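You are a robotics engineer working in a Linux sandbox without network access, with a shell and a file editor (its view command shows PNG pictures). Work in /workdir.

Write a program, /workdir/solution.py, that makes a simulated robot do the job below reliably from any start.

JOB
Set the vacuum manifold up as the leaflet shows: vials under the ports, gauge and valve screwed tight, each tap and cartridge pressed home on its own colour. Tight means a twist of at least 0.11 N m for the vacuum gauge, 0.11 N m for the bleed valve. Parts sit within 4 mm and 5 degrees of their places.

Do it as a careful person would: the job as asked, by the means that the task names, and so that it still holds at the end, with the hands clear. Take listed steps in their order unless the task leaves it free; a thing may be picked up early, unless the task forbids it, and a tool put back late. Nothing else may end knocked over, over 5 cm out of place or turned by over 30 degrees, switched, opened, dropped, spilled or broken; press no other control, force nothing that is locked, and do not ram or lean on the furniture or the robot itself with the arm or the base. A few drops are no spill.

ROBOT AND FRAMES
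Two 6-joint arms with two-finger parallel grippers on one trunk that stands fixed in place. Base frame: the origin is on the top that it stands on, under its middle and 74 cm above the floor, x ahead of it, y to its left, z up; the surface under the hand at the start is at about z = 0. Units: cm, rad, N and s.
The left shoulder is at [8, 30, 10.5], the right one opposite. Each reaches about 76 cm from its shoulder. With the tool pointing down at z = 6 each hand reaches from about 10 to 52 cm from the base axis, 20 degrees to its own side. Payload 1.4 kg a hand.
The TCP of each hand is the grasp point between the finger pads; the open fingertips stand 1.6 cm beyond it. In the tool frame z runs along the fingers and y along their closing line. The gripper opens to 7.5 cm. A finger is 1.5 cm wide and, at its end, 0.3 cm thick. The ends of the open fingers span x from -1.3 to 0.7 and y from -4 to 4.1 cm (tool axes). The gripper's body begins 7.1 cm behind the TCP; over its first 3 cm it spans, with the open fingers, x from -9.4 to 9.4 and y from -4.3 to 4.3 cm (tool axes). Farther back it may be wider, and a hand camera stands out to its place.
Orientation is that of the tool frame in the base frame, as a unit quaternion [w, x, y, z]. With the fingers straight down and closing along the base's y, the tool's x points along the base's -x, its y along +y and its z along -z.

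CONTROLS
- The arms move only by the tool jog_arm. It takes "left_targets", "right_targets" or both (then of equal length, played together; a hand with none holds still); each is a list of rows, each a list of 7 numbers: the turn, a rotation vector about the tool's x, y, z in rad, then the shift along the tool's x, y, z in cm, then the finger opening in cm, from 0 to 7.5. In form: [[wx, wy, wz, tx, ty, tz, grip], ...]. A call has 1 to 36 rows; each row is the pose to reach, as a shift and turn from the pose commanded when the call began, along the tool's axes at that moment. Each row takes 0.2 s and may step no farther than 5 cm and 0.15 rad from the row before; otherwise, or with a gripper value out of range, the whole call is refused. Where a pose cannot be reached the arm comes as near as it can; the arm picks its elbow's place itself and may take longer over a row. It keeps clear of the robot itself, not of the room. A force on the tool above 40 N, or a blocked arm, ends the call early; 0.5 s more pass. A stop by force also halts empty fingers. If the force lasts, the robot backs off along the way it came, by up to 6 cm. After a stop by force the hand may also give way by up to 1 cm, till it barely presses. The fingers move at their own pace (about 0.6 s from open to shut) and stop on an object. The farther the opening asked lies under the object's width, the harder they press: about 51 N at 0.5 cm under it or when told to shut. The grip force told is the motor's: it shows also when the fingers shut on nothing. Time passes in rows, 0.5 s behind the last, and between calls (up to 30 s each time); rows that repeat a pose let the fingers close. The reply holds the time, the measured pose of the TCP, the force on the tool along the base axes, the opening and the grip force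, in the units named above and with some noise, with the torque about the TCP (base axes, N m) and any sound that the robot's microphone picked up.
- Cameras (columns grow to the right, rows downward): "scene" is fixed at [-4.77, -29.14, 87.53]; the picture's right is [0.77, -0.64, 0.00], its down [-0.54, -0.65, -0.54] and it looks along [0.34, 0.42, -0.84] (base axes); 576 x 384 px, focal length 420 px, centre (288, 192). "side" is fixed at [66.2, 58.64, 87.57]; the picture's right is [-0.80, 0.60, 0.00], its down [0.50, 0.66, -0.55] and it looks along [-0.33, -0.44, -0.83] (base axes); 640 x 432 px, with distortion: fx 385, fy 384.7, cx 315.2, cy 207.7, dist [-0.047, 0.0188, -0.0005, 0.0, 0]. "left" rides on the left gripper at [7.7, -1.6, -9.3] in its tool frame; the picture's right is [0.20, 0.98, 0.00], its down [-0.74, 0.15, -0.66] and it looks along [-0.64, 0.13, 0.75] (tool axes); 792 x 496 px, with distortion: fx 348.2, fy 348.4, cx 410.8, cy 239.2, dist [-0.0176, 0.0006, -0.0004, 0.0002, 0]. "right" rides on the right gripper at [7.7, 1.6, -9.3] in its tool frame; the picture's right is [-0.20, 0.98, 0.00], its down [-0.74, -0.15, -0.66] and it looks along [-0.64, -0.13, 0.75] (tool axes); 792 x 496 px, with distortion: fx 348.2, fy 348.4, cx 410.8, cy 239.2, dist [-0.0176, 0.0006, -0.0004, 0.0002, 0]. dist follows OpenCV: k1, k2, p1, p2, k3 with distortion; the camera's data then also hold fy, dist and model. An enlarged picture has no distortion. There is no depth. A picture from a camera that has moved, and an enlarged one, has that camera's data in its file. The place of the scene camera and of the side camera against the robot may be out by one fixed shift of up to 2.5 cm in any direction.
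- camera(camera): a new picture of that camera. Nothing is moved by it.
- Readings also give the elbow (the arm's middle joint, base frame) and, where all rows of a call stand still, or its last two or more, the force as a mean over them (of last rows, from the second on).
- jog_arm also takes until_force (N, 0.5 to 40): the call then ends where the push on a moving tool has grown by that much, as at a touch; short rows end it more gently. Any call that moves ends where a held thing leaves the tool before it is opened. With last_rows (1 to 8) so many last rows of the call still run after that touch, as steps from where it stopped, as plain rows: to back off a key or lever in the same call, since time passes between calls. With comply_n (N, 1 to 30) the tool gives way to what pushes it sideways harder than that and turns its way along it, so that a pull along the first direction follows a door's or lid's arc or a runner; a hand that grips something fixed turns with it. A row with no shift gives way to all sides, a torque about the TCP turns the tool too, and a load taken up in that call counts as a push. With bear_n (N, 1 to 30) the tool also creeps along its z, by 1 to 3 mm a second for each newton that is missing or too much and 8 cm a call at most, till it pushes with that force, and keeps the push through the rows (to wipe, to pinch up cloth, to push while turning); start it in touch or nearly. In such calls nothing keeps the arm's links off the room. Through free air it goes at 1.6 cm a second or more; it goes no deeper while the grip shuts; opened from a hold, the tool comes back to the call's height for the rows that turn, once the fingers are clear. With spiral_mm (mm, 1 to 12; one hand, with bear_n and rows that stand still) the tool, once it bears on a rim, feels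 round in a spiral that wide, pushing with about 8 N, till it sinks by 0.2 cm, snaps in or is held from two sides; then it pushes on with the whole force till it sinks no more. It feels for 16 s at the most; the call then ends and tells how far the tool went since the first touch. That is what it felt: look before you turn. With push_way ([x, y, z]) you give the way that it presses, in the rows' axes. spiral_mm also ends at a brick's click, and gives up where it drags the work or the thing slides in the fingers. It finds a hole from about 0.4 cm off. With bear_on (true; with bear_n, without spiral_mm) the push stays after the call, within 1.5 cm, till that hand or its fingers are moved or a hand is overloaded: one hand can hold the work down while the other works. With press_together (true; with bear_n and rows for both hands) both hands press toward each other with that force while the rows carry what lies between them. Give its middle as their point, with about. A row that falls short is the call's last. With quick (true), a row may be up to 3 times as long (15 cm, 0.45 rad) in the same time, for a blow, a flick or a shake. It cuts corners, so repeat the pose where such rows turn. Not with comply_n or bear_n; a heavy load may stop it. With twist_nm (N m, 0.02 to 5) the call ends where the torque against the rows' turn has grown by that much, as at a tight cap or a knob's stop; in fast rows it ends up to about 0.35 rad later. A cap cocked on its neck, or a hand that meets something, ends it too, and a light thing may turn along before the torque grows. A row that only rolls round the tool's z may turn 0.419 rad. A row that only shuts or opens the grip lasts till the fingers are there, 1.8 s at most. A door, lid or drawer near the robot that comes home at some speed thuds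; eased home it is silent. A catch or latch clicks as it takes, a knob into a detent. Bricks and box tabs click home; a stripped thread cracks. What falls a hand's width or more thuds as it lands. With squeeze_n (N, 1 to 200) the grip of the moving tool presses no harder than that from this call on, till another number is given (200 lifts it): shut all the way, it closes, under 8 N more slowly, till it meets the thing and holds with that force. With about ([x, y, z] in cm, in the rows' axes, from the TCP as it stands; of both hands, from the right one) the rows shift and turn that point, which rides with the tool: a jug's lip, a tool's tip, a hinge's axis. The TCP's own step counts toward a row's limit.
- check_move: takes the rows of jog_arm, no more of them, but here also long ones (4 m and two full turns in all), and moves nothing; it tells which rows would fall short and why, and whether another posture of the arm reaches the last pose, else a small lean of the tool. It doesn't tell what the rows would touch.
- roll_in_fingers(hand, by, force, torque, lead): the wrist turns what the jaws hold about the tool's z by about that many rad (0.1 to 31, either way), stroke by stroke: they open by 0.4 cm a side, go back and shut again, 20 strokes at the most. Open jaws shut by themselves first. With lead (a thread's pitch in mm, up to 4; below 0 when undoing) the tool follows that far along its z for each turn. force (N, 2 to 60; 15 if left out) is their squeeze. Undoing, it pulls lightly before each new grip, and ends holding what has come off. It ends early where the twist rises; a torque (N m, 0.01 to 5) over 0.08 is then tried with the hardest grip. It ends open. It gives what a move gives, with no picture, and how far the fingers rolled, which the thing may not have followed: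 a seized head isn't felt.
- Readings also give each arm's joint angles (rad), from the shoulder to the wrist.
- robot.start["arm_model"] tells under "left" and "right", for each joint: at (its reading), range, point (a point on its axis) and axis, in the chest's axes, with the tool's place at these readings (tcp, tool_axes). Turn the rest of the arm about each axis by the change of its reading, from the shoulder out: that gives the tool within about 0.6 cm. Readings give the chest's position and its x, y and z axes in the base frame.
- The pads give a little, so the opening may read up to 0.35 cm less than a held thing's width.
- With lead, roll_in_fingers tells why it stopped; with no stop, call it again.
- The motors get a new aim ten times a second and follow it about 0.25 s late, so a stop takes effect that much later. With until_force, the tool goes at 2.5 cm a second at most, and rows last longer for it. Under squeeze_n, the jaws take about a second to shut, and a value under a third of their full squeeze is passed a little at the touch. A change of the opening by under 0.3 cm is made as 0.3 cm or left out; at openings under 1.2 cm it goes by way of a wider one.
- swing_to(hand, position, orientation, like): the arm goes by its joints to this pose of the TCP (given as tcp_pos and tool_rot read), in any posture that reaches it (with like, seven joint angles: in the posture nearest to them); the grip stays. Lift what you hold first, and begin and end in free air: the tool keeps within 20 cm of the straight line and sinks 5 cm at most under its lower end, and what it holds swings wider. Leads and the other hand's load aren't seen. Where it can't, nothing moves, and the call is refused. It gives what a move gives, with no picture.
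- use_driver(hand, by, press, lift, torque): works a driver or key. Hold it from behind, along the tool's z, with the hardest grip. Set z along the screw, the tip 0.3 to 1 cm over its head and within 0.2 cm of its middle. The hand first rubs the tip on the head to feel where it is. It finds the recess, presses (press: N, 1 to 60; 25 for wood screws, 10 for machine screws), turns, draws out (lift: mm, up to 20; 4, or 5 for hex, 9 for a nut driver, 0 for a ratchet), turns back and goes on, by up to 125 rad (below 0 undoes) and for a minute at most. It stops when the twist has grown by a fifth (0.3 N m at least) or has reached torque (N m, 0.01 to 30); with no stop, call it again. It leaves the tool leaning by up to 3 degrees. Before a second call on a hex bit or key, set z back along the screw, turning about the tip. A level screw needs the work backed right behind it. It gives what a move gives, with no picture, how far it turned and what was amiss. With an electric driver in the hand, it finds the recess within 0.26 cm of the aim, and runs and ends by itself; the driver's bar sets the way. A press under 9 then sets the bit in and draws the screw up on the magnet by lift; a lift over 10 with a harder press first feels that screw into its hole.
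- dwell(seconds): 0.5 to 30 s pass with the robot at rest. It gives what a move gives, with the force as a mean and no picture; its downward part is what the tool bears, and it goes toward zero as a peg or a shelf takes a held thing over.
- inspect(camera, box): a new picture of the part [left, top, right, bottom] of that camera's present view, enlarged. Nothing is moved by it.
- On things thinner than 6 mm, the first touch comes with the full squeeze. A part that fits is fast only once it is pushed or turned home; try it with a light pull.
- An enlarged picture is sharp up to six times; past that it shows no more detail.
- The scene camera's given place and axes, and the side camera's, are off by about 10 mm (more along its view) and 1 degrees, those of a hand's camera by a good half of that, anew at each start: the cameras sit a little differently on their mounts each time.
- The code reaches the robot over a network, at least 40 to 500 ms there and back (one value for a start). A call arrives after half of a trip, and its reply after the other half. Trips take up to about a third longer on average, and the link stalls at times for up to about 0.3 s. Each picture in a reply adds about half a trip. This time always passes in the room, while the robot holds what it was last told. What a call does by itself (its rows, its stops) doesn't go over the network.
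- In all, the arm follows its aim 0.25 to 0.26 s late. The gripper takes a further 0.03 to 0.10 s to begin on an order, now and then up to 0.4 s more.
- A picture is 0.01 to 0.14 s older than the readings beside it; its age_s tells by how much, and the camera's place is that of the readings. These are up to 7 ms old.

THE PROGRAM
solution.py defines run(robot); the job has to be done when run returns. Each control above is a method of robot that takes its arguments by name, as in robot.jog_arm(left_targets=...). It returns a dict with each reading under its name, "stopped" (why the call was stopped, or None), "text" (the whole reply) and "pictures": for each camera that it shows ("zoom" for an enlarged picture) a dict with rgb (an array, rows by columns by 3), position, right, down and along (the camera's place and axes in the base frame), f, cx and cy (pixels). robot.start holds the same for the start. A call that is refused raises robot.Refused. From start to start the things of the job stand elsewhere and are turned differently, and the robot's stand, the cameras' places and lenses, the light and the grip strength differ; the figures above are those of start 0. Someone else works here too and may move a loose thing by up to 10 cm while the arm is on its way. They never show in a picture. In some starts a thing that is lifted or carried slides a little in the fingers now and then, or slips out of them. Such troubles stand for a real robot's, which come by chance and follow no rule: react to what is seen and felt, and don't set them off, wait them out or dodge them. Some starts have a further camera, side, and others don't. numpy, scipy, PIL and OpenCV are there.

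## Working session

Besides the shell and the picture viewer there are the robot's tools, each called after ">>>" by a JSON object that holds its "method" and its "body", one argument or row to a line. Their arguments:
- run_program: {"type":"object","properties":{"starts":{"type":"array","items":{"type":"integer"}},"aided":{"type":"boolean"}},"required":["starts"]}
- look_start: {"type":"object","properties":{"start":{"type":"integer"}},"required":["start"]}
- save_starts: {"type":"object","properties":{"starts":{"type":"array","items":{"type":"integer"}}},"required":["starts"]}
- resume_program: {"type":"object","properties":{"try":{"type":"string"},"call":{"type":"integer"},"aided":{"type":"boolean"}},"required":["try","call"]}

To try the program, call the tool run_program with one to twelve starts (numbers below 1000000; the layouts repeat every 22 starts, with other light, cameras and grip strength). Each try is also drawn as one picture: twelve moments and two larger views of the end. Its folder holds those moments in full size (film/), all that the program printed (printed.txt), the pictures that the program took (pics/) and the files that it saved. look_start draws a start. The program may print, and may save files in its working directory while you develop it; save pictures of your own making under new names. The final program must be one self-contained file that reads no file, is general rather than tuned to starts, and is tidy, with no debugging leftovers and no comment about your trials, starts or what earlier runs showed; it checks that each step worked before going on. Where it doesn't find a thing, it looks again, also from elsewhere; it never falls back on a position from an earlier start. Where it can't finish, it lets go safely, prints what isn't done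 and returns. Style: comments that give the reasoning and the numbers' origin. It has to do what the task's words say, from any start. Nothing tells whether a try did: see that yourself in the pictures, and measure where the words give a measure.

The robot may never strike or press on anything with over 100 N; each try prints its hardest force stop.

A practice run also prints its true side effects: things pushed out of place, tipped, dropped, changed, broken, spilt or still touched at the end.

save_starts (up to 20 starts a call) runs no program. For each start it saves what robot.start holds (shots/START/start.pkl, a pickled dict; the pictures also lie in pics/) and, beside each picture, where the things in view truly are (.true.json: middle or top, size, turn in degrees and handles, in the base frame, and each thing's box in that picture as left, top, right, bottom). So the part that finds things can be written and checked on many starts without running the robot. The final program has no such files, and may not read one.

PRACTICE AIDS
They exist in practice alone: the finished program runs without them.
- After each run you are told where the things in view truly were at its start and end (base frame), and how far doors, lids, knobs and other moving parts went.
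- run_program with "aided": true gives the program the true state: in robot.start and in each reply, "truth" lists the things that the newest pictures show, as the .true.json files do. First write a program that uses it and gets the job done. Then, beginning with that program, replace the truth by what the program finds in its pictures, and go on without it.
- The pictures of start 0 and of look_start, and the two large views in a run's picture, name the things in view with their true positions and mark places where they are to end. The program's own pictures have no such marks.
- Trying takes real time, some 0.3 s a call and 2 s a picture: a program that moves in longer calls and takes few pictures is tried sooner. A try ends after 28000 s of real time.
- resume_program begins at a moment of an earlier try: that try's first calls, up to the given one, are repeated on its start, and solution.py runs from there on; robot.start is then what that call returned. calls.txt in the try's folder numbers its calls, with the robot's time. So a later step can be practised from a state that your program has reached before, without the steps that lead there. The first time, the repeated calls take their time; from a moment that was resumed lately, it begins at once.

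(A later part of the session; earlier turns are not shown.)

```bash
cd /workdir/src; wc -l *.py; cat m_job.py
```

```text
   198 a_geom.py
   341 b_vision.py
   210 c_shapes.py
   165 d_calib.py
   168 e_world.py
   241 f_arm.py
   271 g_plan.py
   157 h_eyes.py
   355 i_find.py
   299 j_survey.py
   224 k_hands.py
   286 l_fit.py
   644 m_job.py
  3559 total
from l_fit import *  #dev
from harness import save, STATE, Tap  #dev
import traceback  #dev


# ======================================================================================
# Pressing home and screwing tight
# ======================================================================================

HOME = 0.08         # cm. A tap or a cartridge that has not snapped in rests 0.1 to 0.2 cm too high; the cameras tell 0.04.
TWIST = 0.18        # N m beyond the joints' friction: well over the 0.11 asked for, as that friction varies by 0.04
# The jaws slip at a twist of about 0.7 x squeeze x radius, and so cannot strip a thread.
SLIP, MOST_SLIP = 0.26, 0.45


class Fastener(Fitter):
    unheard = 0         # snaps that are missing although everything has been pressed again

    def unlatched(self):
        """How many of the taps and cartridges that count as set are not, going by the snaps and the pops."""
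        return sum(t.kind in PRESSED for t in self.built) - self.sounds.snaps + len(self.sounds.pops) - self.unheard

    def has_snapped(self, part):
        """Its own snap was heard, and not that of the tap under it, taking again."""
        return part.snaps > 0 and self.unlatched() < 0

    def press(self, arm):
        """Push the load till it snaps in. Tell whether it is in its hole; then it is let go, or it might lift the cover.

        It takes at 18 to 25 N, and only if the push is straight. The robot counts an arm that stays wound up so far
        as blocked, so the hard pushes are short. The last ones rock the part, in case it is not as upright as it looks."""
        part, is_in = arm.load, True
        foot, upright, lean = inv(part.grip)[:3, 3], self.aim_for(arm, arm.tool), np.zeros(3)
        pushes = [([8], 0)] + [([force, force, 8], 0) for force in (18, 23, 27, 31)] + [([29, 29, 8], 0.03)] * 4
        part.presses += 1

        def posture(lean):
            return arm.model.solve(shift(apply(arm.tool, foot)) @ pose(rot(lean) @ upright[:3, :3]) @ shift(-foot))[0]

        try:
            for k, (forces, rock) in enumerate(pushes):
                on_rim = k > 3 and self.from_seat(arm)[2] > 0.55
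                if self.has_snapped(part) or on_rim or rock and part.snaps:
                    break
                self.check_load(arm)
                snaps = self.sounds.snaps
                with contextlib.suppress(Stopped):
                    arm.push(forces, foot, posture(lean + rock * rot(k * PI / 2 * EZ) @ EX))
                    lean += 0.5 * np.clip(to_twist(upright @ inv(arm.tool))[:3], -0.03, 0.03) * (rock == 0)
                part.snaps += self.sounds.snaps - snaps
                part.cleared = len(self.sounds.pops) if k > 3 else part.cleared
                log("   press", forces[0], "of", round(arm.strength(arm.q, foot)), self.from_seat(arm), arm.force, "lean", np.degrees(to_twist(arm.tool @ inv(upright))[:3]).round(1), "open", arm.opening, "snaps", part.snaps)  #dev
            with contextlib.suppress(Stopped):
                arm.push([1.5], foot, posture(lean))
            log("   eased", self.from_seat(arm), arm.force)  #dev
            if not self.has_snapped(part):
                sight = self.measure(arm, part)
                is_in = sight.aside < 0.3 and sight.height < 0.5
                part.snaps *= is_in
        finally:
            if is_in:
                self.let_go(arm, upright @ inv(part.grip))
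        return is_in

    def review(self):
        """If a push fit has come out, have one stack after the other pressed again, the nearest to the sound first."""
        bases, pops = [self.places[t].base for t in self.built if t is not self.tank], self.sounds.pops
        suspects = [t for t in self.built if t.kind in PRESSED and t not in bases and t.cleared < len(pops)]
        if self.unlatched() > 0 and suspects:
            self.built.remove(min(suspects, key=lambda t: norm(t.pose[:2, 3] - pops[-1][:2])))
            log("SUSPECT", [t.name for t in suspects if t not in self.built])  #dev
        elif self.unlatched() > 0:
            self.unheard += self.unlatched()

    def arc(self, arm, tool, axis, angles, opening):
        """Postures in which the tool has turned by these angles round an upright axis, and which of them are free."""
        tools = shift(axis) @ turn(EZ, angles) @ shift(-axis) @ tool
        Q, reach = arm.model.solve(tools, 2)
        free = (reach > 0.07) & (arm.model.solve(shift(0, 0, 1) @ tools, 1)[1] > 0.04)
        if free.any():
            free[free] = self.world.room(arm, Q[free], opening, 0.5, [*self.fittings, *self.arms.values()])[0] > 0.3
        return Q, free & (np.abs(np.diff(Q, axis=0, prepend=Q[:1])).max(1) < 0.4)

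    def start_thread(self, arm):
        """Turn the load as far as the grip that brought it lets it be turned, so that it stands safely."""
        foot = apply(arm.tool, inv(arm.load.grip)[:3, 3])
        Q, free = self.arc(arm, shift(0, 0, -0.8) @ arm.tool, foot, -0.1 * np.arange(30), arm.opening)
        Q = Q[:np.argmin(np.r_[free, False])]
        try:
            if len(Q):
                arm.follow(Q, False)
            log("   turned", len(Q) * 0.1, self.from_seat(arm), arm.force)  #dev
            arm.push([1], PAD)
        finally:        # the readings are off while the arm twists, but the thread is known to be in its boss
            self.let_go(arm, shift(0, 0, 0.35) @ self.aim_for(arm, arm.tool) @ inv(arm.load.grip))

    def best_stroke(self, part):
        """How far the part can be turned clockwise in one go, and the arm and the grip at the start of that."""
        grips, angles, strokes = GRIPS[part.kind], -0.13 * np.arange(75), []
        M = shift(part.pose[:3, 3])
        for arm, k in itertools.product(self.arms.values(), np.flatnonzero((grips.slants < 1) & (grips.costs < 0.25))):
            free = self.arc(arm, M @ grips.poses[k], M[:3, 3], angles, grips.widths[k] + 1.8)[1]
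            for first in np.flatnonzero(free & ~np.r_[False, free[:-1]]):
                count = np.argmin(np.r_[free[first:], False])
                spare = max(count - 24, 0) // 2
                angle, grip = 0.13 * (count - 2 * spare - 1), turn(EZ, angles[first + spare]) @ grips.poses[k]
                tried = sum(side == arm.side and norm(to_twist(inv(M @ grip) @ tool)[:3]) < 0.3 for side, tool in part.failed)
                strokes.append((np.log(angle + 0.01) - 1.2 * grips.slants[k] - grips.costs[k] - tried, angle, arm, grip))
        if not strokes or max(s[1] for s in strokes) < 0.3:
            raise NoWay(f"there is no room to turn the {part.name}")
        return max(strokes, key=lambda s: s[0])[1:]

    def screw(self, part):
        """Turn a fitting that stands in its boss, stroke by stroke, till it has borne the twist in two grips running."""
        angle, arm, grip = self.best_stroke(part)
        log("   strokes", arm.side, round(angle, 2), np.degrees(angle_between(grip[:3, 2], -EZ)).round())  #dev
        radius = HOLDS[part.kind][0]
        part.width, opening = 2 * radius, 2 * radius + 1.8
        angles = np.linspace(0, -angle, int(angle / 0.12) + 3)
        tools = shift(part.pose[:3, 3]) @ turn(EZ, [0, -angle / 2, -angle]) @ grip
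        part.failed.append((arm.side, tools[0]))
        self.reach(arm, shift(0, 0, 2.5) @ tools[0], opening)
        self.watch(arm, part, tools)
        frictions, slip, passed, borne = [0.07], SLIP, 0, 0
        try:
            for n in range(int(32 / angle) + 8):        # the thread takes 16 to 19 rad
                sight = self.measure(arm, part)
                if not sight.marks:
                    raise Displaced("the manifold is not where it was seen")
                if not sight.found or sight.aside > 0.35 or sight.tilt > 0.2:
                    part.pose = None
                    raise Trouble(f"the {part.name} does not stand in its boss")
                if borne >= 2 and sight.height < 0.13:
                    return self.done(part)
                axis = np.r_[self.places[part].pose[:2, 3], part.pose[2, 3]]
                tool = shift(axis) @ grip
                if n:       # the way back, with open jaws, tells how much of the torque that is read is friction
                    arm.follow(self.arc(arm, tool, axis, angles[:passed][::-1], opening)[0])
                    frictions.append(abs(arm.torque[2]))
                else:
                    arm.move(tool, 0.45)
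                arm.settle(tool, PAD, 0.15, 3)
                arm.set_grip(0, slip / (0.007 * radius))
                if not is_between_jaws(arm, part):
                    raise Trouble(f"the jaws have not shut on the {part.name}")
                # Aiming 0.6 cm too low presses the thread in with about 3 N.
                Q = self.arc(arm, shift(0, 0, -np.clip(2 * sight.height, 0, 0.6)) @ tool, axis, angles, opening)[0]
                # Jaws that slip for long walk off the part, so near the end the twist is read every half radian.
                passed, twists = 0, []
                for piece in np.array_split(Q, int(angle / (0.55 if sight.height < 0.2 else 1.5)) + 1):
                    arm.follow(piece, False)
                    passed, twists = passed + len(piece), twists + [arm.torque[2] - np.median(frictions)]
                    if twists[-1] > TWIST:
                        break
                log("   stroke", n, "slip", round(slip, 2), "open", arm.opening, "twist", np.array(twists), "friction", round(frictions[-1], 2), "force", arm.force)  #dev
                arm.set_grip(opening)
                borne = borne + 1 if twists[-1] > TWIST else 0
                if not borne and sight.height < 0.06 and twists[-1] > 0.4 * TWIST:      # the jaws slip too early
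                    slip = min(1.25 * slip, MOST_SLIP)
            raise Trouble(f"the {part.name} does not get tight")
        finally:
            arm.set_grip(opening)
            if part.pose is not None:
                self.draw_off(arm, part)

    def done(self, part):
        """Note that a part is in its place. What is fast stands exactly on its seat, and a plate tells best where the tank is."""
        log("SET", part.name)  #dev
        seat = self.places[part].pose
        if part.kind in FASTENED:
            part.pose = seat @ turn(EZ, yaw_of(inv(seat) @ part.pose))
        elif part.kind not in KINDS:
            self.move_manifold(flat(*part.pose[:2, 3], yaw_of(part.pose)) @ inv(flat(*seat[:2, 3], yaw_of(seat))))
            sight = Sight(inv(self.places[part].pose) @ part.pose)
            if sight.tilt > 0.03 or abs(sight.height) > 0.45:       # the tank leaves it no room for that
                part.pose = self.places[part].pose
        self.built.append(part)
        self.manifold_is_fresh = False


# ======================================================================================
# The job
# ======================================================================================

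def clearance(grips, M):
    """For each grip on a thing at M, the height of the hand's lowest point, from the side where that is highest."""
    balls, heights = hand_balls("left", round(grips.widths.max() + 0.9, 1)), []
    for tools in M @ grips.turns[:, None] @ grips.poses:
        low = (tools[:, 2, :3] @ balls[:, :3].T + tools[:, 2, 3:] - balls[:, 3] - 0.3 * (balls[:, 3] > 1)).min(1)
        heights.append(np.where(np.abs(tools[:, 2, 1]) < 0.45, low, -9))
    return np.max(heights, 0)


def releases(thing, grips, rest):
    """For each grip, the pose at which to let a thing go so that it settles into the pose rest, and the cost of that.
    Where the hand would meet the bench first, a part that is to lie is tipped a little or sinks the last millimetres."""
    lies = thing.kind in KINDS and abs(rest[2, 2]) < 0.9
    tips = np.array([0, 0.1, -0.1, 0.2, -0.2, 0.3, -0.3] if lies else [0])
    poses = np.array([shift(0, 0, -foot_height(thing, M)) @ M for M in turn(EY, tips) @ rest])
    rises = np.maximum(0.06 - np.array([clearance(grips, M) for M in poses]), 0)
    costs = np.where(rises < (1 if lies else 0.01), 3 * rises + 6 * np.abs(tips)[:, None], np.inf)
    k = costs.argmin(0)
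    return shift(np.outer(rises[k, np.arange(len(k))], EZ)) @ poses[k], costs.min(0)


@functools.cache
def rests_of(thing):
    """Each way to rest on the bench, with the cost of leaving the thing so from each grip, and the grips that take it so."""
    grips = GRIPS[thing.kind]
    sound = np.array([bear_on_waist(thing, grips.turns @ M, width).any() for M, width in zip(grips.poses, grips.widths)])
    return [(rest, releases(thing, grips, rest)[1] + (n > 0), sound & (clearance(grips, rest) > 0))      # the first is the safest
            for n, rest in enumerate(KINDS[thing.kind].poses if thing.kind in KINDS else [np.eye(4)])]


TANK_SHIFT = 3.6        # cm. The tank may end up to 5 cm from where it stood, and the work nudges it by some millimetres.


class Job(Fastener):
    def __init__(self, robot):
        super().__init__(robot)
        self.tank_is_settled = False

    def weakness(self, arm, part, Q):
        """What it costs if a part that is to be pressed home is held so that the arm cannot press hard."""
        if part.kind not in PRESSED:
            return 0
        return np.clip((36 - arm.strength(Q, PAD)) / 4, 0, 6) + 4 * arm.is_cramped(Q + 26 * arm.wind(Q, PAD))

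    def putting(self, arm, part):
        place = self.places[part]
        mouth = apply(place.pose, EZ * place.depth)

        def drawbacks(tools, Q):
            # The hand's own camera has to look down on the place.
            steep = unit(apply(tools, arm.model.mount[:3, 3]) - mouth)[:, 2]
            return np.interp(steep, [0, 0.15, 0.45], [6 if part.kind in KINDS else 2.5, 2.5, 0]) + self.weakness(arm, part, Q)

        return Options(self.world, arm, part, place.pose, False, place.lift, extra=drawbacks)

    def put_costs(self, part):
        """For each arm, what it costs to set a part in with each grip. Any will do for one that has no place yet."""
        if self.places[part].base not in self.built:
            return {arm: GRIPS[part.kind].costs for arm in self.arms.values()}
        holder, part.holder = part.holder, None
        costs = {arm: self.putting(arm, part).cost + GRIPS[part.kind].costs for arm in self.arms.values()}
        part.holder = holder
        return costs

    def prospects(self, part):
        """As put_costs, but with a grip that does not suit its place the part may be put down and taken anew, twice."""
        costs = self.put_costs(part)
        for _ in range(2):
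            best = np.minimum(*costs.values())
            onward = np.min([np.minimum(leaving + best[takes].min(initial=20), 20) for _, leaving, takes in rests_of(part)], 0)
            costs = {arm: np.minimum(cost, onward + 4.5 + 3 * part.regrips + GRIPS[part.kind].costs) for arm, cost in costs.items()}
< truncated lines 271-371 >
...ax(), 1.5)]

    def stage(self, arm):
        """Put the load down where one of the hands can take it in a better grip."""
        part, found = arm.load, []
        part.regrips += 1
        later = self.prospects(part)
        for n, (rest, _, takes) in enumerate(rests_of(part)):
            (released,), (risk,) = releases(part, present_grip(part), rest)
            leasts = {each: cost[takes].min(initial=np.inf) for each, cost in later.items()}
            least, costs = min(leasts.values()), []
            if risk + (n > 0) + least + 2 >= min((f[0] for f in found), default=np.inf):
                continue
            for spot in self.free_spots(part, rest, {arm, min(leasts, key=lambda each: leasts[each] - 2 * (each is arm))}, 400):
                down = Options(self.world, arm, part, spot @ released, False, 3)
                if np.isfinite(down.cost[0]):
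                    again = 0
                    for ahead in [[]] + [self.earlier(part)] * self.is_near_tank(part, spot):
                        with self.as_if_set(ahead):
                            again = max(again, min((Options(self.world, each, part, spot @ rest, True, 4, takes & (cost < least + 4))
                                                    .cost + cost).min() for each, cost in later.items()))
                    costs.append(down.cost[0] + min(again, least + 10) + 0.02 * norm(spot[:3, 3] - arm.tool[:3, 3]))
                    found.append((costs[-1] + risk + (n > 0), down.tool[0], spot @ rest))
                    good = np.sum(np.array(costs) < least + 6)
                    if good >= 8 or len(costs) >= (40 if good else 120):
                        break
        if not found:
            return self.put_back(arm)
        cost, tool, M = min(found, key=lambda f: f[0])
        log("stage", part.name, len(found), "cost", round(cost, 1), middle_of(part, M), "slope", round(M[2, 2], 2))  #dev
        self.put_down(arm, tool, M)

    def go_on_with(self, arm, is_due):
        """Set the load in, unless it is not its turn, has missed twice, or is held much worse than it could be."""
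        part = arm.load
        if is_due and part.misses < 2:
            options = self.putting(arm, part)
            cost = options.cost[0]
            if cost < 6 or cost < self.effort(part) + 5 + 3 * part.regrips:
                return self.fit_in(arm, options.tool[0])
        self.stage(arm)

    def fit_in(self, arm, tool):
        part = arm.load
        part.failed.append((arm.side, tool))
        part.misses += 1
        if part.kind in PRESSED:
            self.set_in(arm, tool, self.press)
            return self.accept(arm, part)
        (self.set_in if part.kind in KINDS else self.lower_plate)(arm, tool)
        if part.kind in BOSSES:
            return self.start_thread(arm)
        if part.kind == "vial":     # a push would wedge it beside the lower hole, which it finds by itself
            self.sink(arm, 1.3)
            arm.settle(shift(0, 0, 1.3) @ self.aim_for(arm, tool), inv(part.grip)[:3, 3], 0.1, 2, 0.15, False)
            arm.move(shift(0, 0, 0.25) @ self.aim_for(arm, tool), 0.35, False)
            log("   down", self.from_seat(arm), "force", arm.force)  #dev
        arm.push([0], PAD)
        self.let_go(arm, self.aim_for(arm, arm.tool) @ inv(part.grip))
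        self.accept(arm, part)

    def accept(self, arm, part):
        """Look whether a part that was let go sits in its place."""
        sight = self.measure(arm, part)
        if self.has_snapped(part):      # that tells more than the pictures
            return self.done(part)
        if not sight.found:
            self.watch(arm, part, [arm.tool])
            sight = self.measure(arm, part)
        if part.kind in PRESSED:        # without a snap, it takes three hard presses to be sure
            sits = sight.height < 0.3 if part.snaps else part.presses >= 3 and sight.height < HOME
        else:       # a vial's height is hard to see; one that has caught on the rack's middle plate stands 0.8 cm too high
            sits = sight.height < 0.55 if part.kind == "vial" else self.lies_in_place(part)
        # A plate is not lifted out again on the word of two pictures: a search from more sides is to tell.
        if not sight.found and part.kind != "vial" or not sits and part.kind not in KINDS:
            part.pose = None
        if part.pose is None or not sits or part.kind in KINDS and (sight.aside > 0.4 or sight.tilt > 0.12):
            raise Trouble(f"the {part.name} does not sit in its place")
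        self.done(part)

    def lies_in_place(self, part):
        """Whether a plate does. It is compared with the faint glass, and the rack is seen through that too."""
        if part.pose is None or part.kind in KINDS:
            return False
        sight, (height, tilt) = Sight(inv(self.places[part].pose) @ part.pose), (0.7, 0.07) if part is self.rack else (0.45, 0.04)
        return sight.aside < 0.9 and sight.turn < 0.1 and sight.height < height and sight.tilt < tilt

    def has_entered(self, part):
        """Whether a part that is to be fastened stands in its hole. It may be fast, so it must not be lifted."""
        if part.pose is None or part.kind not in FASTENED:
            return False
        sight = Sight(inv(self.places[part].pose) @ part.pose)
        return self.has_snapped(part) or sight.aside < 0.35 and sight.height < self.places[part].depth + 0.15 and sight.tilt < 0.2

    def fasten(self, part):
        if part.kind in BOSSES:
            return self.screw(part)
        if self.has_snapped(part):
            return self.done(part)
        costs = {arm: np.minimum(cost, 12) for arm, cost in self.put_costs(part).items()}
        arm = min(costs, key=lambda arm: self.best_grip(arm, part, costs[arm], 1).cost)
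        self.grasp(arm, part, costs[arm], 1)
        self.watch(arm, part, [arm.tool])
        self.measure(arm, part)
        if self.press(arm):
            self.accept(arm, part)

    def examine(self, part):
        """Look closely at a part that was found near its place, to tell whether it stands in it."""
        if part.kind in FASTENED and self.places[part].base in self.built \
                and norm(part.pose[:3, 3] - self.places[part].pose[:3, 3]) < 1.5:
            for arm in self.arms.values():
                self.watch(arm, part, [arm.tool])
            for _ in range(2):
                self.measure(self.nearest(part.pose[:3, 3]), part)

    def seek(self, part):
        """Look for a part round where it was last, on the manifold too, and then on the whole bench."""
        bench = self.bench_points()
        lid = apply(self.tank.pose, lattice([-10, -5, 0], [10, 5, 0], 2.5).reshape(-1, 3))
        lid[:, 2] = TANK_TOP + 2 if self.cover in self.built else TANK_FLOOR + RACK_TOP + 0.8
        everywhere = np.vstack([bench, lid])
        areas = [] if part.last_pose is None else [everywhere[norm(everywhere[:, :2] - part.last_pose[:2, 3], axis=1) < 14]]
        for P in areas + [bench]:
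            self.forget_pictures()
            if P is bench:
                for side in SIDES:
                    self.look_over(P, side, 5)
            else:
                self.look_at(P, 3 if part.kind in KINDS else 4, distance=(24, 45) if part.kind in KINDS else (32, 48))
            self.search([part], P, 3 if part.kind in KINDS else 2)
            if part.pose is not None:
                return self.examine(part)
        raise Trouble(f"the {part.name} was not found")

    def seek_manifold(self):
        """The plate that was last set in shows better than the glass."""
        for arm in self.arms.values():
            if arm.load in (self.rack, self.cover):     # it would hide the view
                (self.put_back if norm((arm.load.pose - self.tank.pose)[:2, 3]) > 12 else self.stage)(arm)
        top = next(t for t in (self.cover, self.rack, self.tank) if t in self.built)
        before = top.pose
        self.forget_pictures()
        P = before[:3, 3] + lattice([-12, -12, 4], [12, 12, 4], 3).reshape(-1, 3)
        self.look_at(P, 4, distance=(32, 48), elevation=(40, 90), but=self.built)
        try:
            self.search([top], P, 2, 0 if top is self.tank else before[2, 3])
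        finally:
            now, top.pose = top.pose, before
        if now is None:
            raise Trouble("the manifold was not found")
        # Its ends look alike, but nobody has turned it round.
        self.move_manifold(now @ turn(EZ, PI * (np.cos(yaw_of(now) - yaw_of(before)) < 0)) @ inv(before))
        self.manifold_is_fresh = True

    def loose(self):
        return [t for t in (self.rack, self.cover, *self.parts) if t not in self.built and t.pose is not None]

    def earlier(self, part):
        """What may still be set in before this part."""
        steps = self.left()
        return [t for step in steps[:1 + [part in step for step in steps].index(True)] for t in step if t is not part]

    def is_near_tank(self, part, M):
        """Whether what is still to be built on the tank could be in the way of a hand that takes the part from M."""
        return bool(part.kind in FASTENED and min(s.gap(M[:3, 3]) for s in self.tank.solids) < 18)

    def hemmed_in(self):
        """The parts that lie so near the tank that what is built on it would keep the hands from them."""
        found = []
        for part in self.loose():
            if self.is_near_tank(part, part.pose) and part.regrips < 3:
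                with self.as_if_set(self.earlier(part)):
                    cost = self.plan_aside(part)[0]
                found += [part] * bool(cost > 5.5 and self.plan_aside(part)[0] < cost - 2)
        return found

    def advance(self, parts):
        """Do the next thing toward setting these parts in."""
        for arm in self.arms.values():
            if arm.load is not None:
                return self.go_on_with(arm, arm.load in parts)
        if not self.tank_is_settled:
            self.tank_is_settled = True
            return self.make_reachable()
        for part in filter(self.has_entered, parts):
            return self.fasten(part)
        for part in filter(self.lies_in_place, parts):
            return self.done(part)
        hemmed = self.hemmed_in() if self.cover in parts + self.built else []
        parts, plans = self.most_pressing(parts), []
        for part in hemmed:
            log("HEMMED", part.name, part in parts)  #dev
            if part not in parts:
                arm = self.plan_aside(part)[1]
                self.take(arm, part, GRIPS[part.kind].costs)
                return self.stage(arm)
        parts = hemmed or parts
        for part in parts:
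            if part.pose is not None and not any(plan[0] < 5 for plan in plans):
                plans.append((*self.plan(part), part))
        if all(np.isinf(plan[0]) for plan in plans):
            for part in parts:
                if part.pose is None:
                    return self.seek(part)
            # What is left lies too close to other things: clear the nearest of these away.
            middle = middle_of(parts[0])
            near = sorted((min(s.gap(middle) for s in t.solids), n, t) for n, t in enumerate(self.loose()) if t is not parts[0])
            plans = [(cost + gap, arm, later, t) for gap, _, t in near[:3] if gap < 9 for cost, arm, later in [self.plan_aside(t)]]
        cost, arm, later, part = min(plans, key=lambda plan: plan[0], default=(np.inf,) * 4)
        if np.isinf(cost):
            name, parts[0].pose = parts[0].name, None       # a new look may show that it lies otherwise
            raise NoWay(f"no grip on the {name}")
        log("PLAN", part.name, round(cost, 1))  #dev
        self.take(arm, part, later)

    def recover(self, trouble):
        for arm in self.arms.values():
            if arm.adrift:
                arm.set_grip(arm.grip)      # for a reading of the jaws at rest
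                arm.anchor()
            part = arm.load
            if part is not None and not is_between_jaws(arm, part):
                part.pose = arm.tool @ inv(part.grip)
                part.holder = arm.load = part.pose = None
                arm.set_grip(min(part.width + 1.5, 7.5))
        if isinstance(trouble, Displaced):
            self.seek_manifold()
        elif isinstance(trouble, (Stopped, NoWay)):        # most often the other arm was too near
            for arm in sorted(self.arms.values(), key=lambda arm: -arm.tool[2, 3]):
                if arm.load is None:
                    self.park(arm)

    def steps(self):
        """In the leaflet's order."""
        if STATE.get("short"):  #dev
            return [self.rack], [self.cover], self.taps[:3], self.cartridges[:3]  #dev
        return [self.rack], self.vials, [self.cover], self.fittings, self.taps, self.cartridges

    def left(self):
        """What is still to be set in, step by step."""
        return [parts for step in self.steps() if (parts := [part for part in step if part not in self.built])]

    def work(self):
        """Go on till all is done, or till 24 moves running have set nothing more in. A part needs two or three."""
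        trouble, most, idle = None, 0, 0
        while self.left() and idle < 24:
            if STATE["clock"] > STATE["until"]:  #dev
                break  #dev
            try:
                save(self, f"s{STATE['calls']}")  #dev
                self.recover(trouble)
                trouble = None
                self.advance(self.left()[0])
            except (Trouble, ValueError, IndexError) as error:      # the latter two from a fit that has broken down
                log("TROUBLE", error if isinstance(error, Trouble) else traceback.format_exc())  #dev
                trouble = error
            self.review()
            most, idle = max(most, len(self.built)), 0 if len(self.built) > most else idle + 1

    def withdraw(self):
        """Put down what is still held, and take both hands clear of the work."""
        for arm in 2 * sorted(self.arms.values(), key=lambda arm: arm.load is not None):
            try:
                self.recover(None)
                if arm.load is not None:
                    self.stage(arm)
                self.park(arm)
            except Trouble as trouble:
                print("While leaving:", trouble)


def run(robot):
    robot = Tap(robot)  #dev
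    job = Job(robot)
    try:
        job.look_round()
        log("missing", [t.name for t in job.world.things.values() if t.pose is None])  #dev
        save(job, "survey")  #dev
        job.work()
    except Trouble as trouble:
        print("Giving up:", trouble)
    except Exception:  #dev
        log(traceback.format_exc())  #dev
    finally:
        job.withdraw()
    left = [part.name for parts in job.left() for part in parts]
    print("Not done: " + ", ".join(left) if left else "The manifold is set up.")
    log("END", left)  #dev
```

```bash
cd /workdir/src; sed -n 255,375p m_job.py
```

```text
            costs = {arm: np.minimum(cost, onward + 4.5 + 3 * part.regrips + GRIPS[part.kind].costs) for arm, cost in costs.items()}
        return costs

    def plan(self, part, costs=None):
        """The cost, the arm to take the part with, and what each grip will cost later on."""
        costs = costs or self.prospects(part)
        return min(((self.best_grip(arm, part, later).cost, arm, later) for arm, later in costs.items()), key=lambda plan: plan[0])

    def plan_aside(self, part):
        """As plan, for a part that is only to be put elsewhere."""
        return self.plan(part, {arm: GRIPS[part.kind].costs for arm in self.arms.values()})

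    @contextlib.contextmanager
    def as_if_set(self, parts):
        """For a look ahead: these parts are in their places meanwhile."""
        before, built = [(part.pose, part.last_pose) for part in parts], self.built
        for part in parts:
            part.pose, self.built = self.places[part].pose, self.built + [part]
        try:
            yield
        finally:
            self.built = built
            for part, poses in zip(parts, before):
                part.pose, part.last_pose = poses

    def effort(self, part):
        """What it would cost to set a part in that lay in the open: 1 to 5 where its place is in good reach."""
        return min(cost[rests_of(part)[0][2]].min() for cost in self.prospects(part).values())

    def most_pressing(self, parts):
        """These parts, or the one of them that has to go first because the others would bar the way to its place."""
        if parts[0].kind not in FASTENED:
            return parts
        with self.as_if_set(parts):
            crowded = {part: self.effort(part) for part in parts}
        hard = {part: self.effort(part) for part in parts if crowded[part] > 4.5}
        barred = [part for part in hard if crowded[part] > hard[part] + 1.5]
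        return [max(barred, key=hard.get)] if barred else parts

    def worst_effort(self, move):
        """That of the parts at the manifold's ends, were the tank moved so."""
        before, worst = self.tank.pose, 0
        self.tank.pose = move @ before
        with contextlib.ExitStack() as ahead:
            ahead.enter_context(self.as_if_set([self.rack, self.cover]))
            for step in (self.fittings, self.taps, self.cartridges):
                worst = max(worst, self.effort(step[0]), self.effort(step[-1]))
                ahead.enter_context(self.as_if_set(step))
        self.tank.pose = before
        return worst

    def make_reachable(self):
        """A port next to one arm's foot is too near for that arm and too far for the other. Then the empty tank is drawn
        a little way off by a wall, which is lifted by a hair so that the tank cannot tip."""
        tank, choices = self.tank, []
        present, walls = self.worst_effort(np.eye(4)), unit(GRIPS["tank"].poses[:, :3, 3] * [1, 1, 0])
        for outward in (EX, EY, -EX, -EY) if present > 8 else ():
            way = TANK_SHIFT * tank.pose[:3, :3] @ outward
            swept = apply(shift(np.outer([0.5, 1], way)) @ tank.pose, tank.balls[:, :3])
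            if room_between(self.world.fixed + self.world.solids([tank]), swept, tank.balls[:, 3], 1).min() > 0.7:
                costs, effort = np.where(walls @ outward > 0.9, GRIPS["tank"].costs, np.inf), self.worst_effort(shift(way))
                for arm in self.arms.values():
                    grasp = self.best_grip(arm, tank, costs, 2, lambda tools, Q: 99 * (inverse(arm.side, shift(way) @ tools)[1] < 0.07))
                    choices += [(effort + 0.2 * grasp.cost, arm, grasp, way)] * bool(grasp.cost < 20 and effort < present - 1)
        log("EFFORT", round(present, 1), [(round(c[0], 1), c[1].side, c[3]) for c in choices])  #dev
        if not choices:
            return
        _, arm, grasp, way = min(choices, key=lambda choice: choice[0])
        before, tank.width = tank.pose, grasp.width
        self.reach(arm, shift(0, 0, 3) @ grasp.tool, 3.4)
        try:
            self.close_on(arm, tank, grasp.tool, HOLDS["tank"][3])
            start, aim = arm.tool, shift(EZ) @ grasp.tool
            arm.move(aim, 0.35, False)
            for _ in range(2):      # the second pull makes up for what the arm has given way
                aim = shift((way - (arm.tool - start)[:3, 3]) * [0.9, 0.9, 0]) @ aim
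                arm.move(aim, 0.3, False)
                log("   drawn", (arm.tool - start)[:3, 3], arm.force, arm.opening)  #dev
            drawn = shift((arm.tool - start)[:3, 3] * [1, 1, 0])
            arm.move(drawn @ grasp.tool, 0.3, False)
            before = drawn @ before
        finally:
            tank.pose = before
            arm.set_grip(3.4)
            self.draw_off(arm, tank)
        self.seek_manifold()

    def free_spots(self, part, rest, arms, count):
        """Random level poses on the bench that have room for the part: in reach of these arms, the roomiest more often."""
        P = self.bench_points()
        tank = box(*(span(half + 3) for half in TANK_HALF), (0, TANK_TOP)).moved(self.tank.pose)
        solids = self.world.fixed + self.world.solids([part]) + [tank]
        room = np.min([s.gap(P) - 3 * (s.centre[2] + s.extent[2] > 5) for s in solids], 0)
        size = 12.5 if part.kind not in KINDS else 5.5 if part.kind in ("cartridge", "vial") else 3.5
        weight = (np.clip(room - size + 1, 0, 4) + 0.4 * (room > 0.3 * size) + 1e-6) * (norm(P, axis=1) > 19)
        for arm in arms:
            far = norm(P[:, :2] - [8, 30 * SIDES[arm.side]], axis=1)
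            weight *= np.interp(far, [13, 15, 48, 60], [0.01, 1, 1, 0.01])
        P = RANDOM.choice(P, count, p=weight / weight.sum()) + RANDOM.uniform(-1, 1, (count, 3))
        spots = shift(P * [1, 1, 0]) @ turn(EZ, RANDOM.uniform(-PI, PI, count))
        gap = room_between(solids, apply(spots @ rest, part.balls[:, :3]), part.balls[:, 3], 2)
        return spots[gap > min(0.9 * gap.max(), 1.5)]

    def stage(self, arm):
        """Put the load down where one of the hands can take it in a better grip."""
        part, found = arm.load, []
        part.regrips += 1
        later = self.prospects(part)
        for n, (rest, _, takes) in enumerate(rests_of(part)):
            (released,), (risk,) = releases(part, present_grip(part), rest)
            leasts = {each: cost[takes].min(initial=np.inf) for each, cost in later.items()}
            least, costs = min(leasts.values()), []
            if risk + (n > 0) + least + 2 >= min((f[0] for f in found), default=np.inf):
                continue
            for spot in self.free_spots(part, rest, {arm, min(leasts, key=lambda each: leasts[each] - 2 * (each is arm))}, 400):
                down = Options(self.world, arm, part, spot @ released, False, 3)
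                if np.isfinite(down.cost[0]):
                    again = 0
                    for ahead in [[]] + [self.earlier(part)] * self.is_near_tank(part, spot):
                        with self.as_if_set(ahead):
                            again = max(again, min((Options(self.world, each, part, spot @ rest, True, 4, takes & (cost < least + 4))
```

```bash
cd /workdir/src; cat k_hands.py
```

```text
from j_survey import *  #dev
from harness import trace, tw, said, truth  #dev


# ======================================================================================
# Taking things up and putting them down
# ======================================================================================

def covariance_in(M, about, covariance):
    """A covariance of twists in the frame about, as one of twists in the frame M."""
    A = adjoint(inv(M) @ about)
    return A @ covariance @ A.T


def outer_points(thing, M):
    return apply(M, thing.balls[::len(thing.balls) // 30 + 1, :3])


def is_between_jaws(arm, thing):
    """The pads give by up to 0.35 cm."""
    return max(thing.width - 0.5, 0.1) < arm.opening < thing.width + 0.3


PAD = np.array([0, 0, 0.7])         # the middle of what the pads grip with
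# How far a thing may sit in the jaws from where it was meant to (tool axes): the pads hold it best across.
IN_JAWS = spread([1.5, 4, 1.5], [0.2, 0.06, 0.2])
Grasp = collections.namedtuple("Grasp", "cost tool opening grip width")


class Hands(Scout):
    def close_up(self, arm, P, margin):
        middle = (P.min(0) + P.max(0)) / 2
        radius = norm(P - middle, axis=1).max() + margin
        self.forget_pictures()
        return self.eyes.take(arm, middle, radius) if radius < 9 else self.eyes.take(arm)

    def sought(self, thing, M, picture, prior, far=0.0, enough=0.5, in_front=()):
        """Fit a thing to one picture. If it does not score enough where it is expected, try up to far cm round there."""
        screens = [*self.world.screens(picture, [thing]), *in_front]
        reach = min(0.1 + 2.5 * point_doubt(thing.balls[:, :3], prior), 1)
        best = fit(thing.shape, M, [picture], prior, narrowing(reach, 0.1), lambda p: screens)
        if best.score < enough and far:
            for guess in slide(thing.shape, M, picture, far, screens, 2):
                # The slide is across the picture; the prior tells how much of it is depth.
                ray = apply(inv(M), middle_of(thing, guess)) - apply(inv(M), picture.pose[:3, 3])
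                move, stiff = (inv(M) @ guess)[:3, 3], np.linalg.inv(covariance_in(shift(middle_of(thing, M)) @ pose(M[:3, :3]), M, prior)[3:, 3:])
                guess = M @ shift(move - ray * (ray @ stiff @ move) / (ray @ stiff @ ray))
                result = fit(thing.shape, guess, [picture], prior, narrowing(reach, 0.1), lambda p: screens)
                best = result if result.score > best.score + 0.1 else best
        trace(f"{thing.name} {best.score:.2f} {best.seen}", picture, (thing, best.pose))  #dev
        return best

    def post(self, arm, P, solids, merit):
        """Bring a hand to where its camera shows the points P past the solids. merit(sides): what a side is worth."""
        middle = P.mean(0)
        Q, cameras = (np.concatenate([[now], new]) for now, new in zip((arm.q, arm.model.camera(arm.q)), self.eyes.lookouts(arm, middle)))
        rays = cameras[:, :3, 3] - middle
        worth = merit(unit(rays)) * np.minimum(28 / norm(rays, axis=1), 1) ** 0.7 - 0.05 * np.abs(Q - arm.q).max(1)
        worth[0] *= 1.4         # staying saves a move
        k = np.flatnonzero(worth > 0)
        gap, low = self.world.room(arm, Q[k], arm.grip, 2, load=carried(arm))
        k = k[(gap >= np.where(k, 2, 1)) & (low > HEADROOM)]
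        k = k[np.argsort(-worth[k] * RANDOM.uniform(0.5, 1, len(k)) * (1 + (k == 0)))[:120]]
        worth = worth[k] * self.eyes.shown(arm.side, cameras[k], P, arm.grip, [s for s in solids if s.gap(middle) < 45]).mean(1)
        for n in np.argsort(-worth)[:5]:
            if k[n] == 0 or self.go(arm, Q[k[n]], None):
                log("   post", arm.side, "stays" * int(k[n] == 0), len(Q), len(k), "worth", round(worth[n], 2), "far", round(norm(rays[k[n]])), "up", round(unit(rays[k[n]])[2], 2))  #dev
                return

    def hover(self, arm, thing, tool, opening):
        """Go to where the hand's camera shows a thing: just short of the grip, as the arm errs alike there."""
        backs = np.array([d * unit(EZ - share * tool[:3, 2]) for d in (9, 6.5, 4, 2.8) for share in (0, 0.6, 2, 20)])
        Q, reach = arm.model.solve(shift(backs) @ tool)
        gap, low = self.world.room(arm, Q, opening, 1, self.world.arms.values())
        P, screens = outer_points(thing, thing.pose), self.world.opaque([thing])
        shown = self.eyes.shown(arm.side, arm.model.camera(Q), P, opening, screens).mean(1)
        shown *= (reach > 0.03) & (gap > 0.05)
        k = ((shown + 0.04 * backs[:, 2] + 0.5 * gap) * (shown > 0.45)).argmax()
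        if shown[k] > 0.45:
            return self.reach(arm, shift(backs[k]) @ tool, opening)
        self.park(arm.mate)
        self.post(arm, P, screens, lambda sides: sides[:, 2])

    def best_grip(self, arm, thing, costs, lift=4, extra=None):
        """The cheapest grip on a thing where it is. costs: what each of its grips will cost later on."""
        found = []
        for askew in (False, True):
            options = Options(self.world, arm, thing, thing.pose, True, lift, np.isfinite(costs), extra, askew)
            k = (options.cost + costs).argmin()
            found.append(Grasp(options.cost[k] + costs[k], options.tool[k], options.opening[k], options.grip[k],
                               GRIPS[thing.kind].widths[k]))
            stands = thing.kind not in KINDS or thing.pose[2, 2] > 0.8
            if options.cost[k] < 4.5 or stands:
                break
        return min(found, key=lambda grasp: grasp.cost)

    def grasp(self, arm, thing, costs, lift):
        """Look at a thing closely and shut the jaws on it."""
        def chosen(extra=None):
            grasp = self.best_grip(arm, thing, costs, lift, extra)
            if np.isinf(grasp.cost):
                raise NoWay(f"no grip on the {thing.name}")
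            thing.failed.append((arm.side, grasp.tool))
            return grasp

        grasp = chosen()
        self.hover(arm, thing, grasp.tool, grasp.opening)
        picture = self.close_up(arm, outer_points(thing, thing.pose), 2)
        prior = spread([3, 3, 8], [0.25, 0.25, 0.08]) if thing.kind in KINDS else spread([0.6, 0.6, 2], [0.3, 0.3, 0.08])
        result = self.sought(thing, thing.pose, picture, covariance_in(thing.pose, shift(middle_of(thing)), prior), 2)
        log("take", thing.name, arm.side, "slant", round(np.degrees(angle_between(grasp.grip[:3, 2], -EZ))), "width", grasp.width, "open", round(grasp.opening, 1), "askew", round(np.degrees(norm(to_twist(inv(thing.pose @ grasp.grip) @ grasp.tool)[:3]))), "score", round(result.score, 2), result.seen, "moved", middle_of(thing, result.pose) - middle_of(thing), "at", middle_of(thing))  #dev
        wrong = thing.colour and paint_on(thing, result.pose, [View(picture, picture.robot)]) < 0.08
        log("   paint", thing.colour and round(paint_on(thing, result.pose, [View(picture, picture.robot)]), 2))  #dev
        # A plate that was moved by one pitch of its holes still fits by half: that calls for a second look, once.
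        least = 0.38 if thing.kind in KINDS or len(thing.failed) > 1 else 0.62
        if result.score < least or result.seen < 15 or wrong:
            thing.pose = None
            raise Trouble(f"the {thing.name} is not where it was seen")
        thing.failed.pop()
        thing.pose = result.pose
        grasp = chosen(lambda tools, Q: 1.2 * np.abs(Q - arm.q).max(1))
        thing.width, arm.grip = grasp.width, grasp.opening
        self.close_on(arm, thing, grasp.tool, HOLDS[thing.kind][3])
        thing.holder, thing.grip, thing.misses, arm.load = arm, grasp.grip, 0, thing
        return grasp.tool

    def take(self, arm, thing, costs):
        arm.move(shift(0, 0, 3.5) @ self.grasp(arm, thing, costs, 4), 0.7, False)
        meant, thing.snaps = thing.grip, 0
        seen = self.look_at_load(arm)
        thing.failed.pop()
        if thing.kind not in KINDS and (not seen or norm((thing.grip - meant)[:3, 3]) > 0.9):
            self.put_back(arm)
            raise Trouble(f"the {thing.name} has slid in the jaws")

    def close_on(self, arm, thing, tool, squeeze):
        """Lower the open jaws round a thing, to this tool pose, and shut them."""
        beside = [s for s in self.holders.solids if s.gap(tool[:3, 3]) < 3.5]       # a finger could land on these
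        top = max(s.centre[2] + s.extent[2] for s in thing.solids + beside) - tool[2, 3] + TIP + 0.5
        above, spare = shift(0, 0, np.clip(top, 1.5, 4)) @ tool, (arm.grip - thing.width) / 2
        for k in range(3):
            glide(self.world, arm, above)
            arm.settle(above, PAD, min(0.4 * spare, 0.2), 4)
            arm.move(shift(0, 0, -0.05) @ tool, 0.45, False)
            first = miss = arm.miss(tool, PAD)
            if miss[2] < 0.5 + 0.4 * k:     # else a finger has landed on something, or, if so again, the joints stick
                miss = arm.settle(tool, PAD, 0.15, 3, 1.3, False)
            log("   close on", first, miss, "spare", round(spare, 2))  #dev
            if miss[2] < 0.2 and norm(miss) < 0.4:
                break
        else:
            arm.move(above, free=False)
            thing.pose = thing.pose if thing.kind in KINDS else None
            raise Trouble(f"the jaws do not get round the {thing.name}")
        arm.set_grip(0, squeeze)
        log("   opening", arm.opening, "want", thing.width)  #dev
        if not is_between_jaws(arm, thing):
            arm.set_grip(thing.width + 2 * spare)
            arm.move(above, free=False)
            thing.pose = thing.pose if thing.kind in KINDS else None
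            raise Trouble(f"the jaws have not shut on the {thing.name} as they should")

    def check_load(self, arm):
        if not is_between_jaws(arm, arm.load):
            raise Trouble(f"the {arm.load.name} is not in the jaws as it should be")

    def look_at_load(self, arm):
        """See how the thing sits in the jaws, and tell whether it was seen. If it has slid, then downward."""
        thing = arm.load
        self.check_load(arm)
        picture = self.close_up(arm, outer_points(thing, arm.tool @ inv(thing.grip)), 1.5)
        tool, best = arm.model.tool(picture.q), Fit(None, None, 0, -1)
        for slid in (0, 0.8, 1.6, 2.4, 3.2)[:3 if thing.kind in KINDS else 5]:
            if best.score < 0.6:
                result = self.sought(thing, shift(0, 0, -slid) @ tool @ inv(thing.grip), picture,
                                     covariance_in(np.eye(4), thing.grip, IN_JAWS), 1.5 * (slid == 0))
                best = result if result.score > best.score + 0.08 else best
        log("   in hand", round(best.score, 2), best.seen, tw(to_twist(inv(tool) @ best.pose @ thing.grip)), "opening", arm.opening)  #dev
        seen = best.score > (0.35 if thing.kind in KINDS else 0.45)
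        if seen:
            thing.grip = inv(best.pose) @ tool
        return seen

    def let_go(self, arm, M=None, spare=0.45):
        """Open the jaws and draw them up off the thing, which stays at M."""
        thing = arm.load
        thing.pose = arm.tool @ inv(thing.grip) if M is None else M
        arm.set_grip(thing.width + 2 * spare)
        thing.holder = arm.load = None
        self.draw_off(arm, thing)

    def draw_off(self, arm, thing):
        top = max(s.centre[2] + s.extent[2] for s in thing.solids) - arm.tool[2, 3] + TIP + 0.6
        # Straight up may be out of reach or blocked: then back along the fingers.
        best = []
        for share in (0, 0.7, 20):
            Q, reach = arm.model.solve(shift(np.outer(np.linspace(0.4, np.clip(top, 2, 5), 8), unit(EZ - share * arm.tool[:3, 2]))) @ arm.tool)
            gap = self.world.room(arm, Q, arm.grip, 0.5)[0]
            Q = Q[:np.argmax(np.r_[(reach < 0.01) | (gap < min(gap[0], 0.2) - 0.15), True])]
            best = Q if len(Q) > len(best) else best
        if len(best):
            arm.follow(best, False)

    def put_down(self, arm, tool, M):
        """Lay or stand the load on the bench, at M."""
        thing = arm.load
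        thing.failed.append((arm.side, tool))
        self.reach(arm, shift(0, 0, 2.5) @ tool)
        self.look_at_load(arm)
        # What has slid in the jaws is to touch the bench all the same, unless the hand would do so first.
        low = self.world.room(arm, arm.model.solve(tool)[0][None], arm.opening)[1][0]
        arm.move(shift(0, 0, -min(foot_height(thing, tool @ inv(thing.grip)) + 0.1, low)) @ tool, 0.35, False)
        self.check_load(arm)
        self.let_go(arm, M)
        thing.failed.pop()

    def put_back(self, arm):
        """Leave the load just as it was found."""
        thing = arm.load
        tool = thing.pose @ thing.grip
        if norm((arm.tool - tool)[:2, 3]) > 2:
            self.reach(arm, shift(0, 0, 2.5) @ tool)
        arm.move(shift(0, 0, -0.1) @ tool, 0.35, False)
        self.let_go(arm, thing.pose)
```

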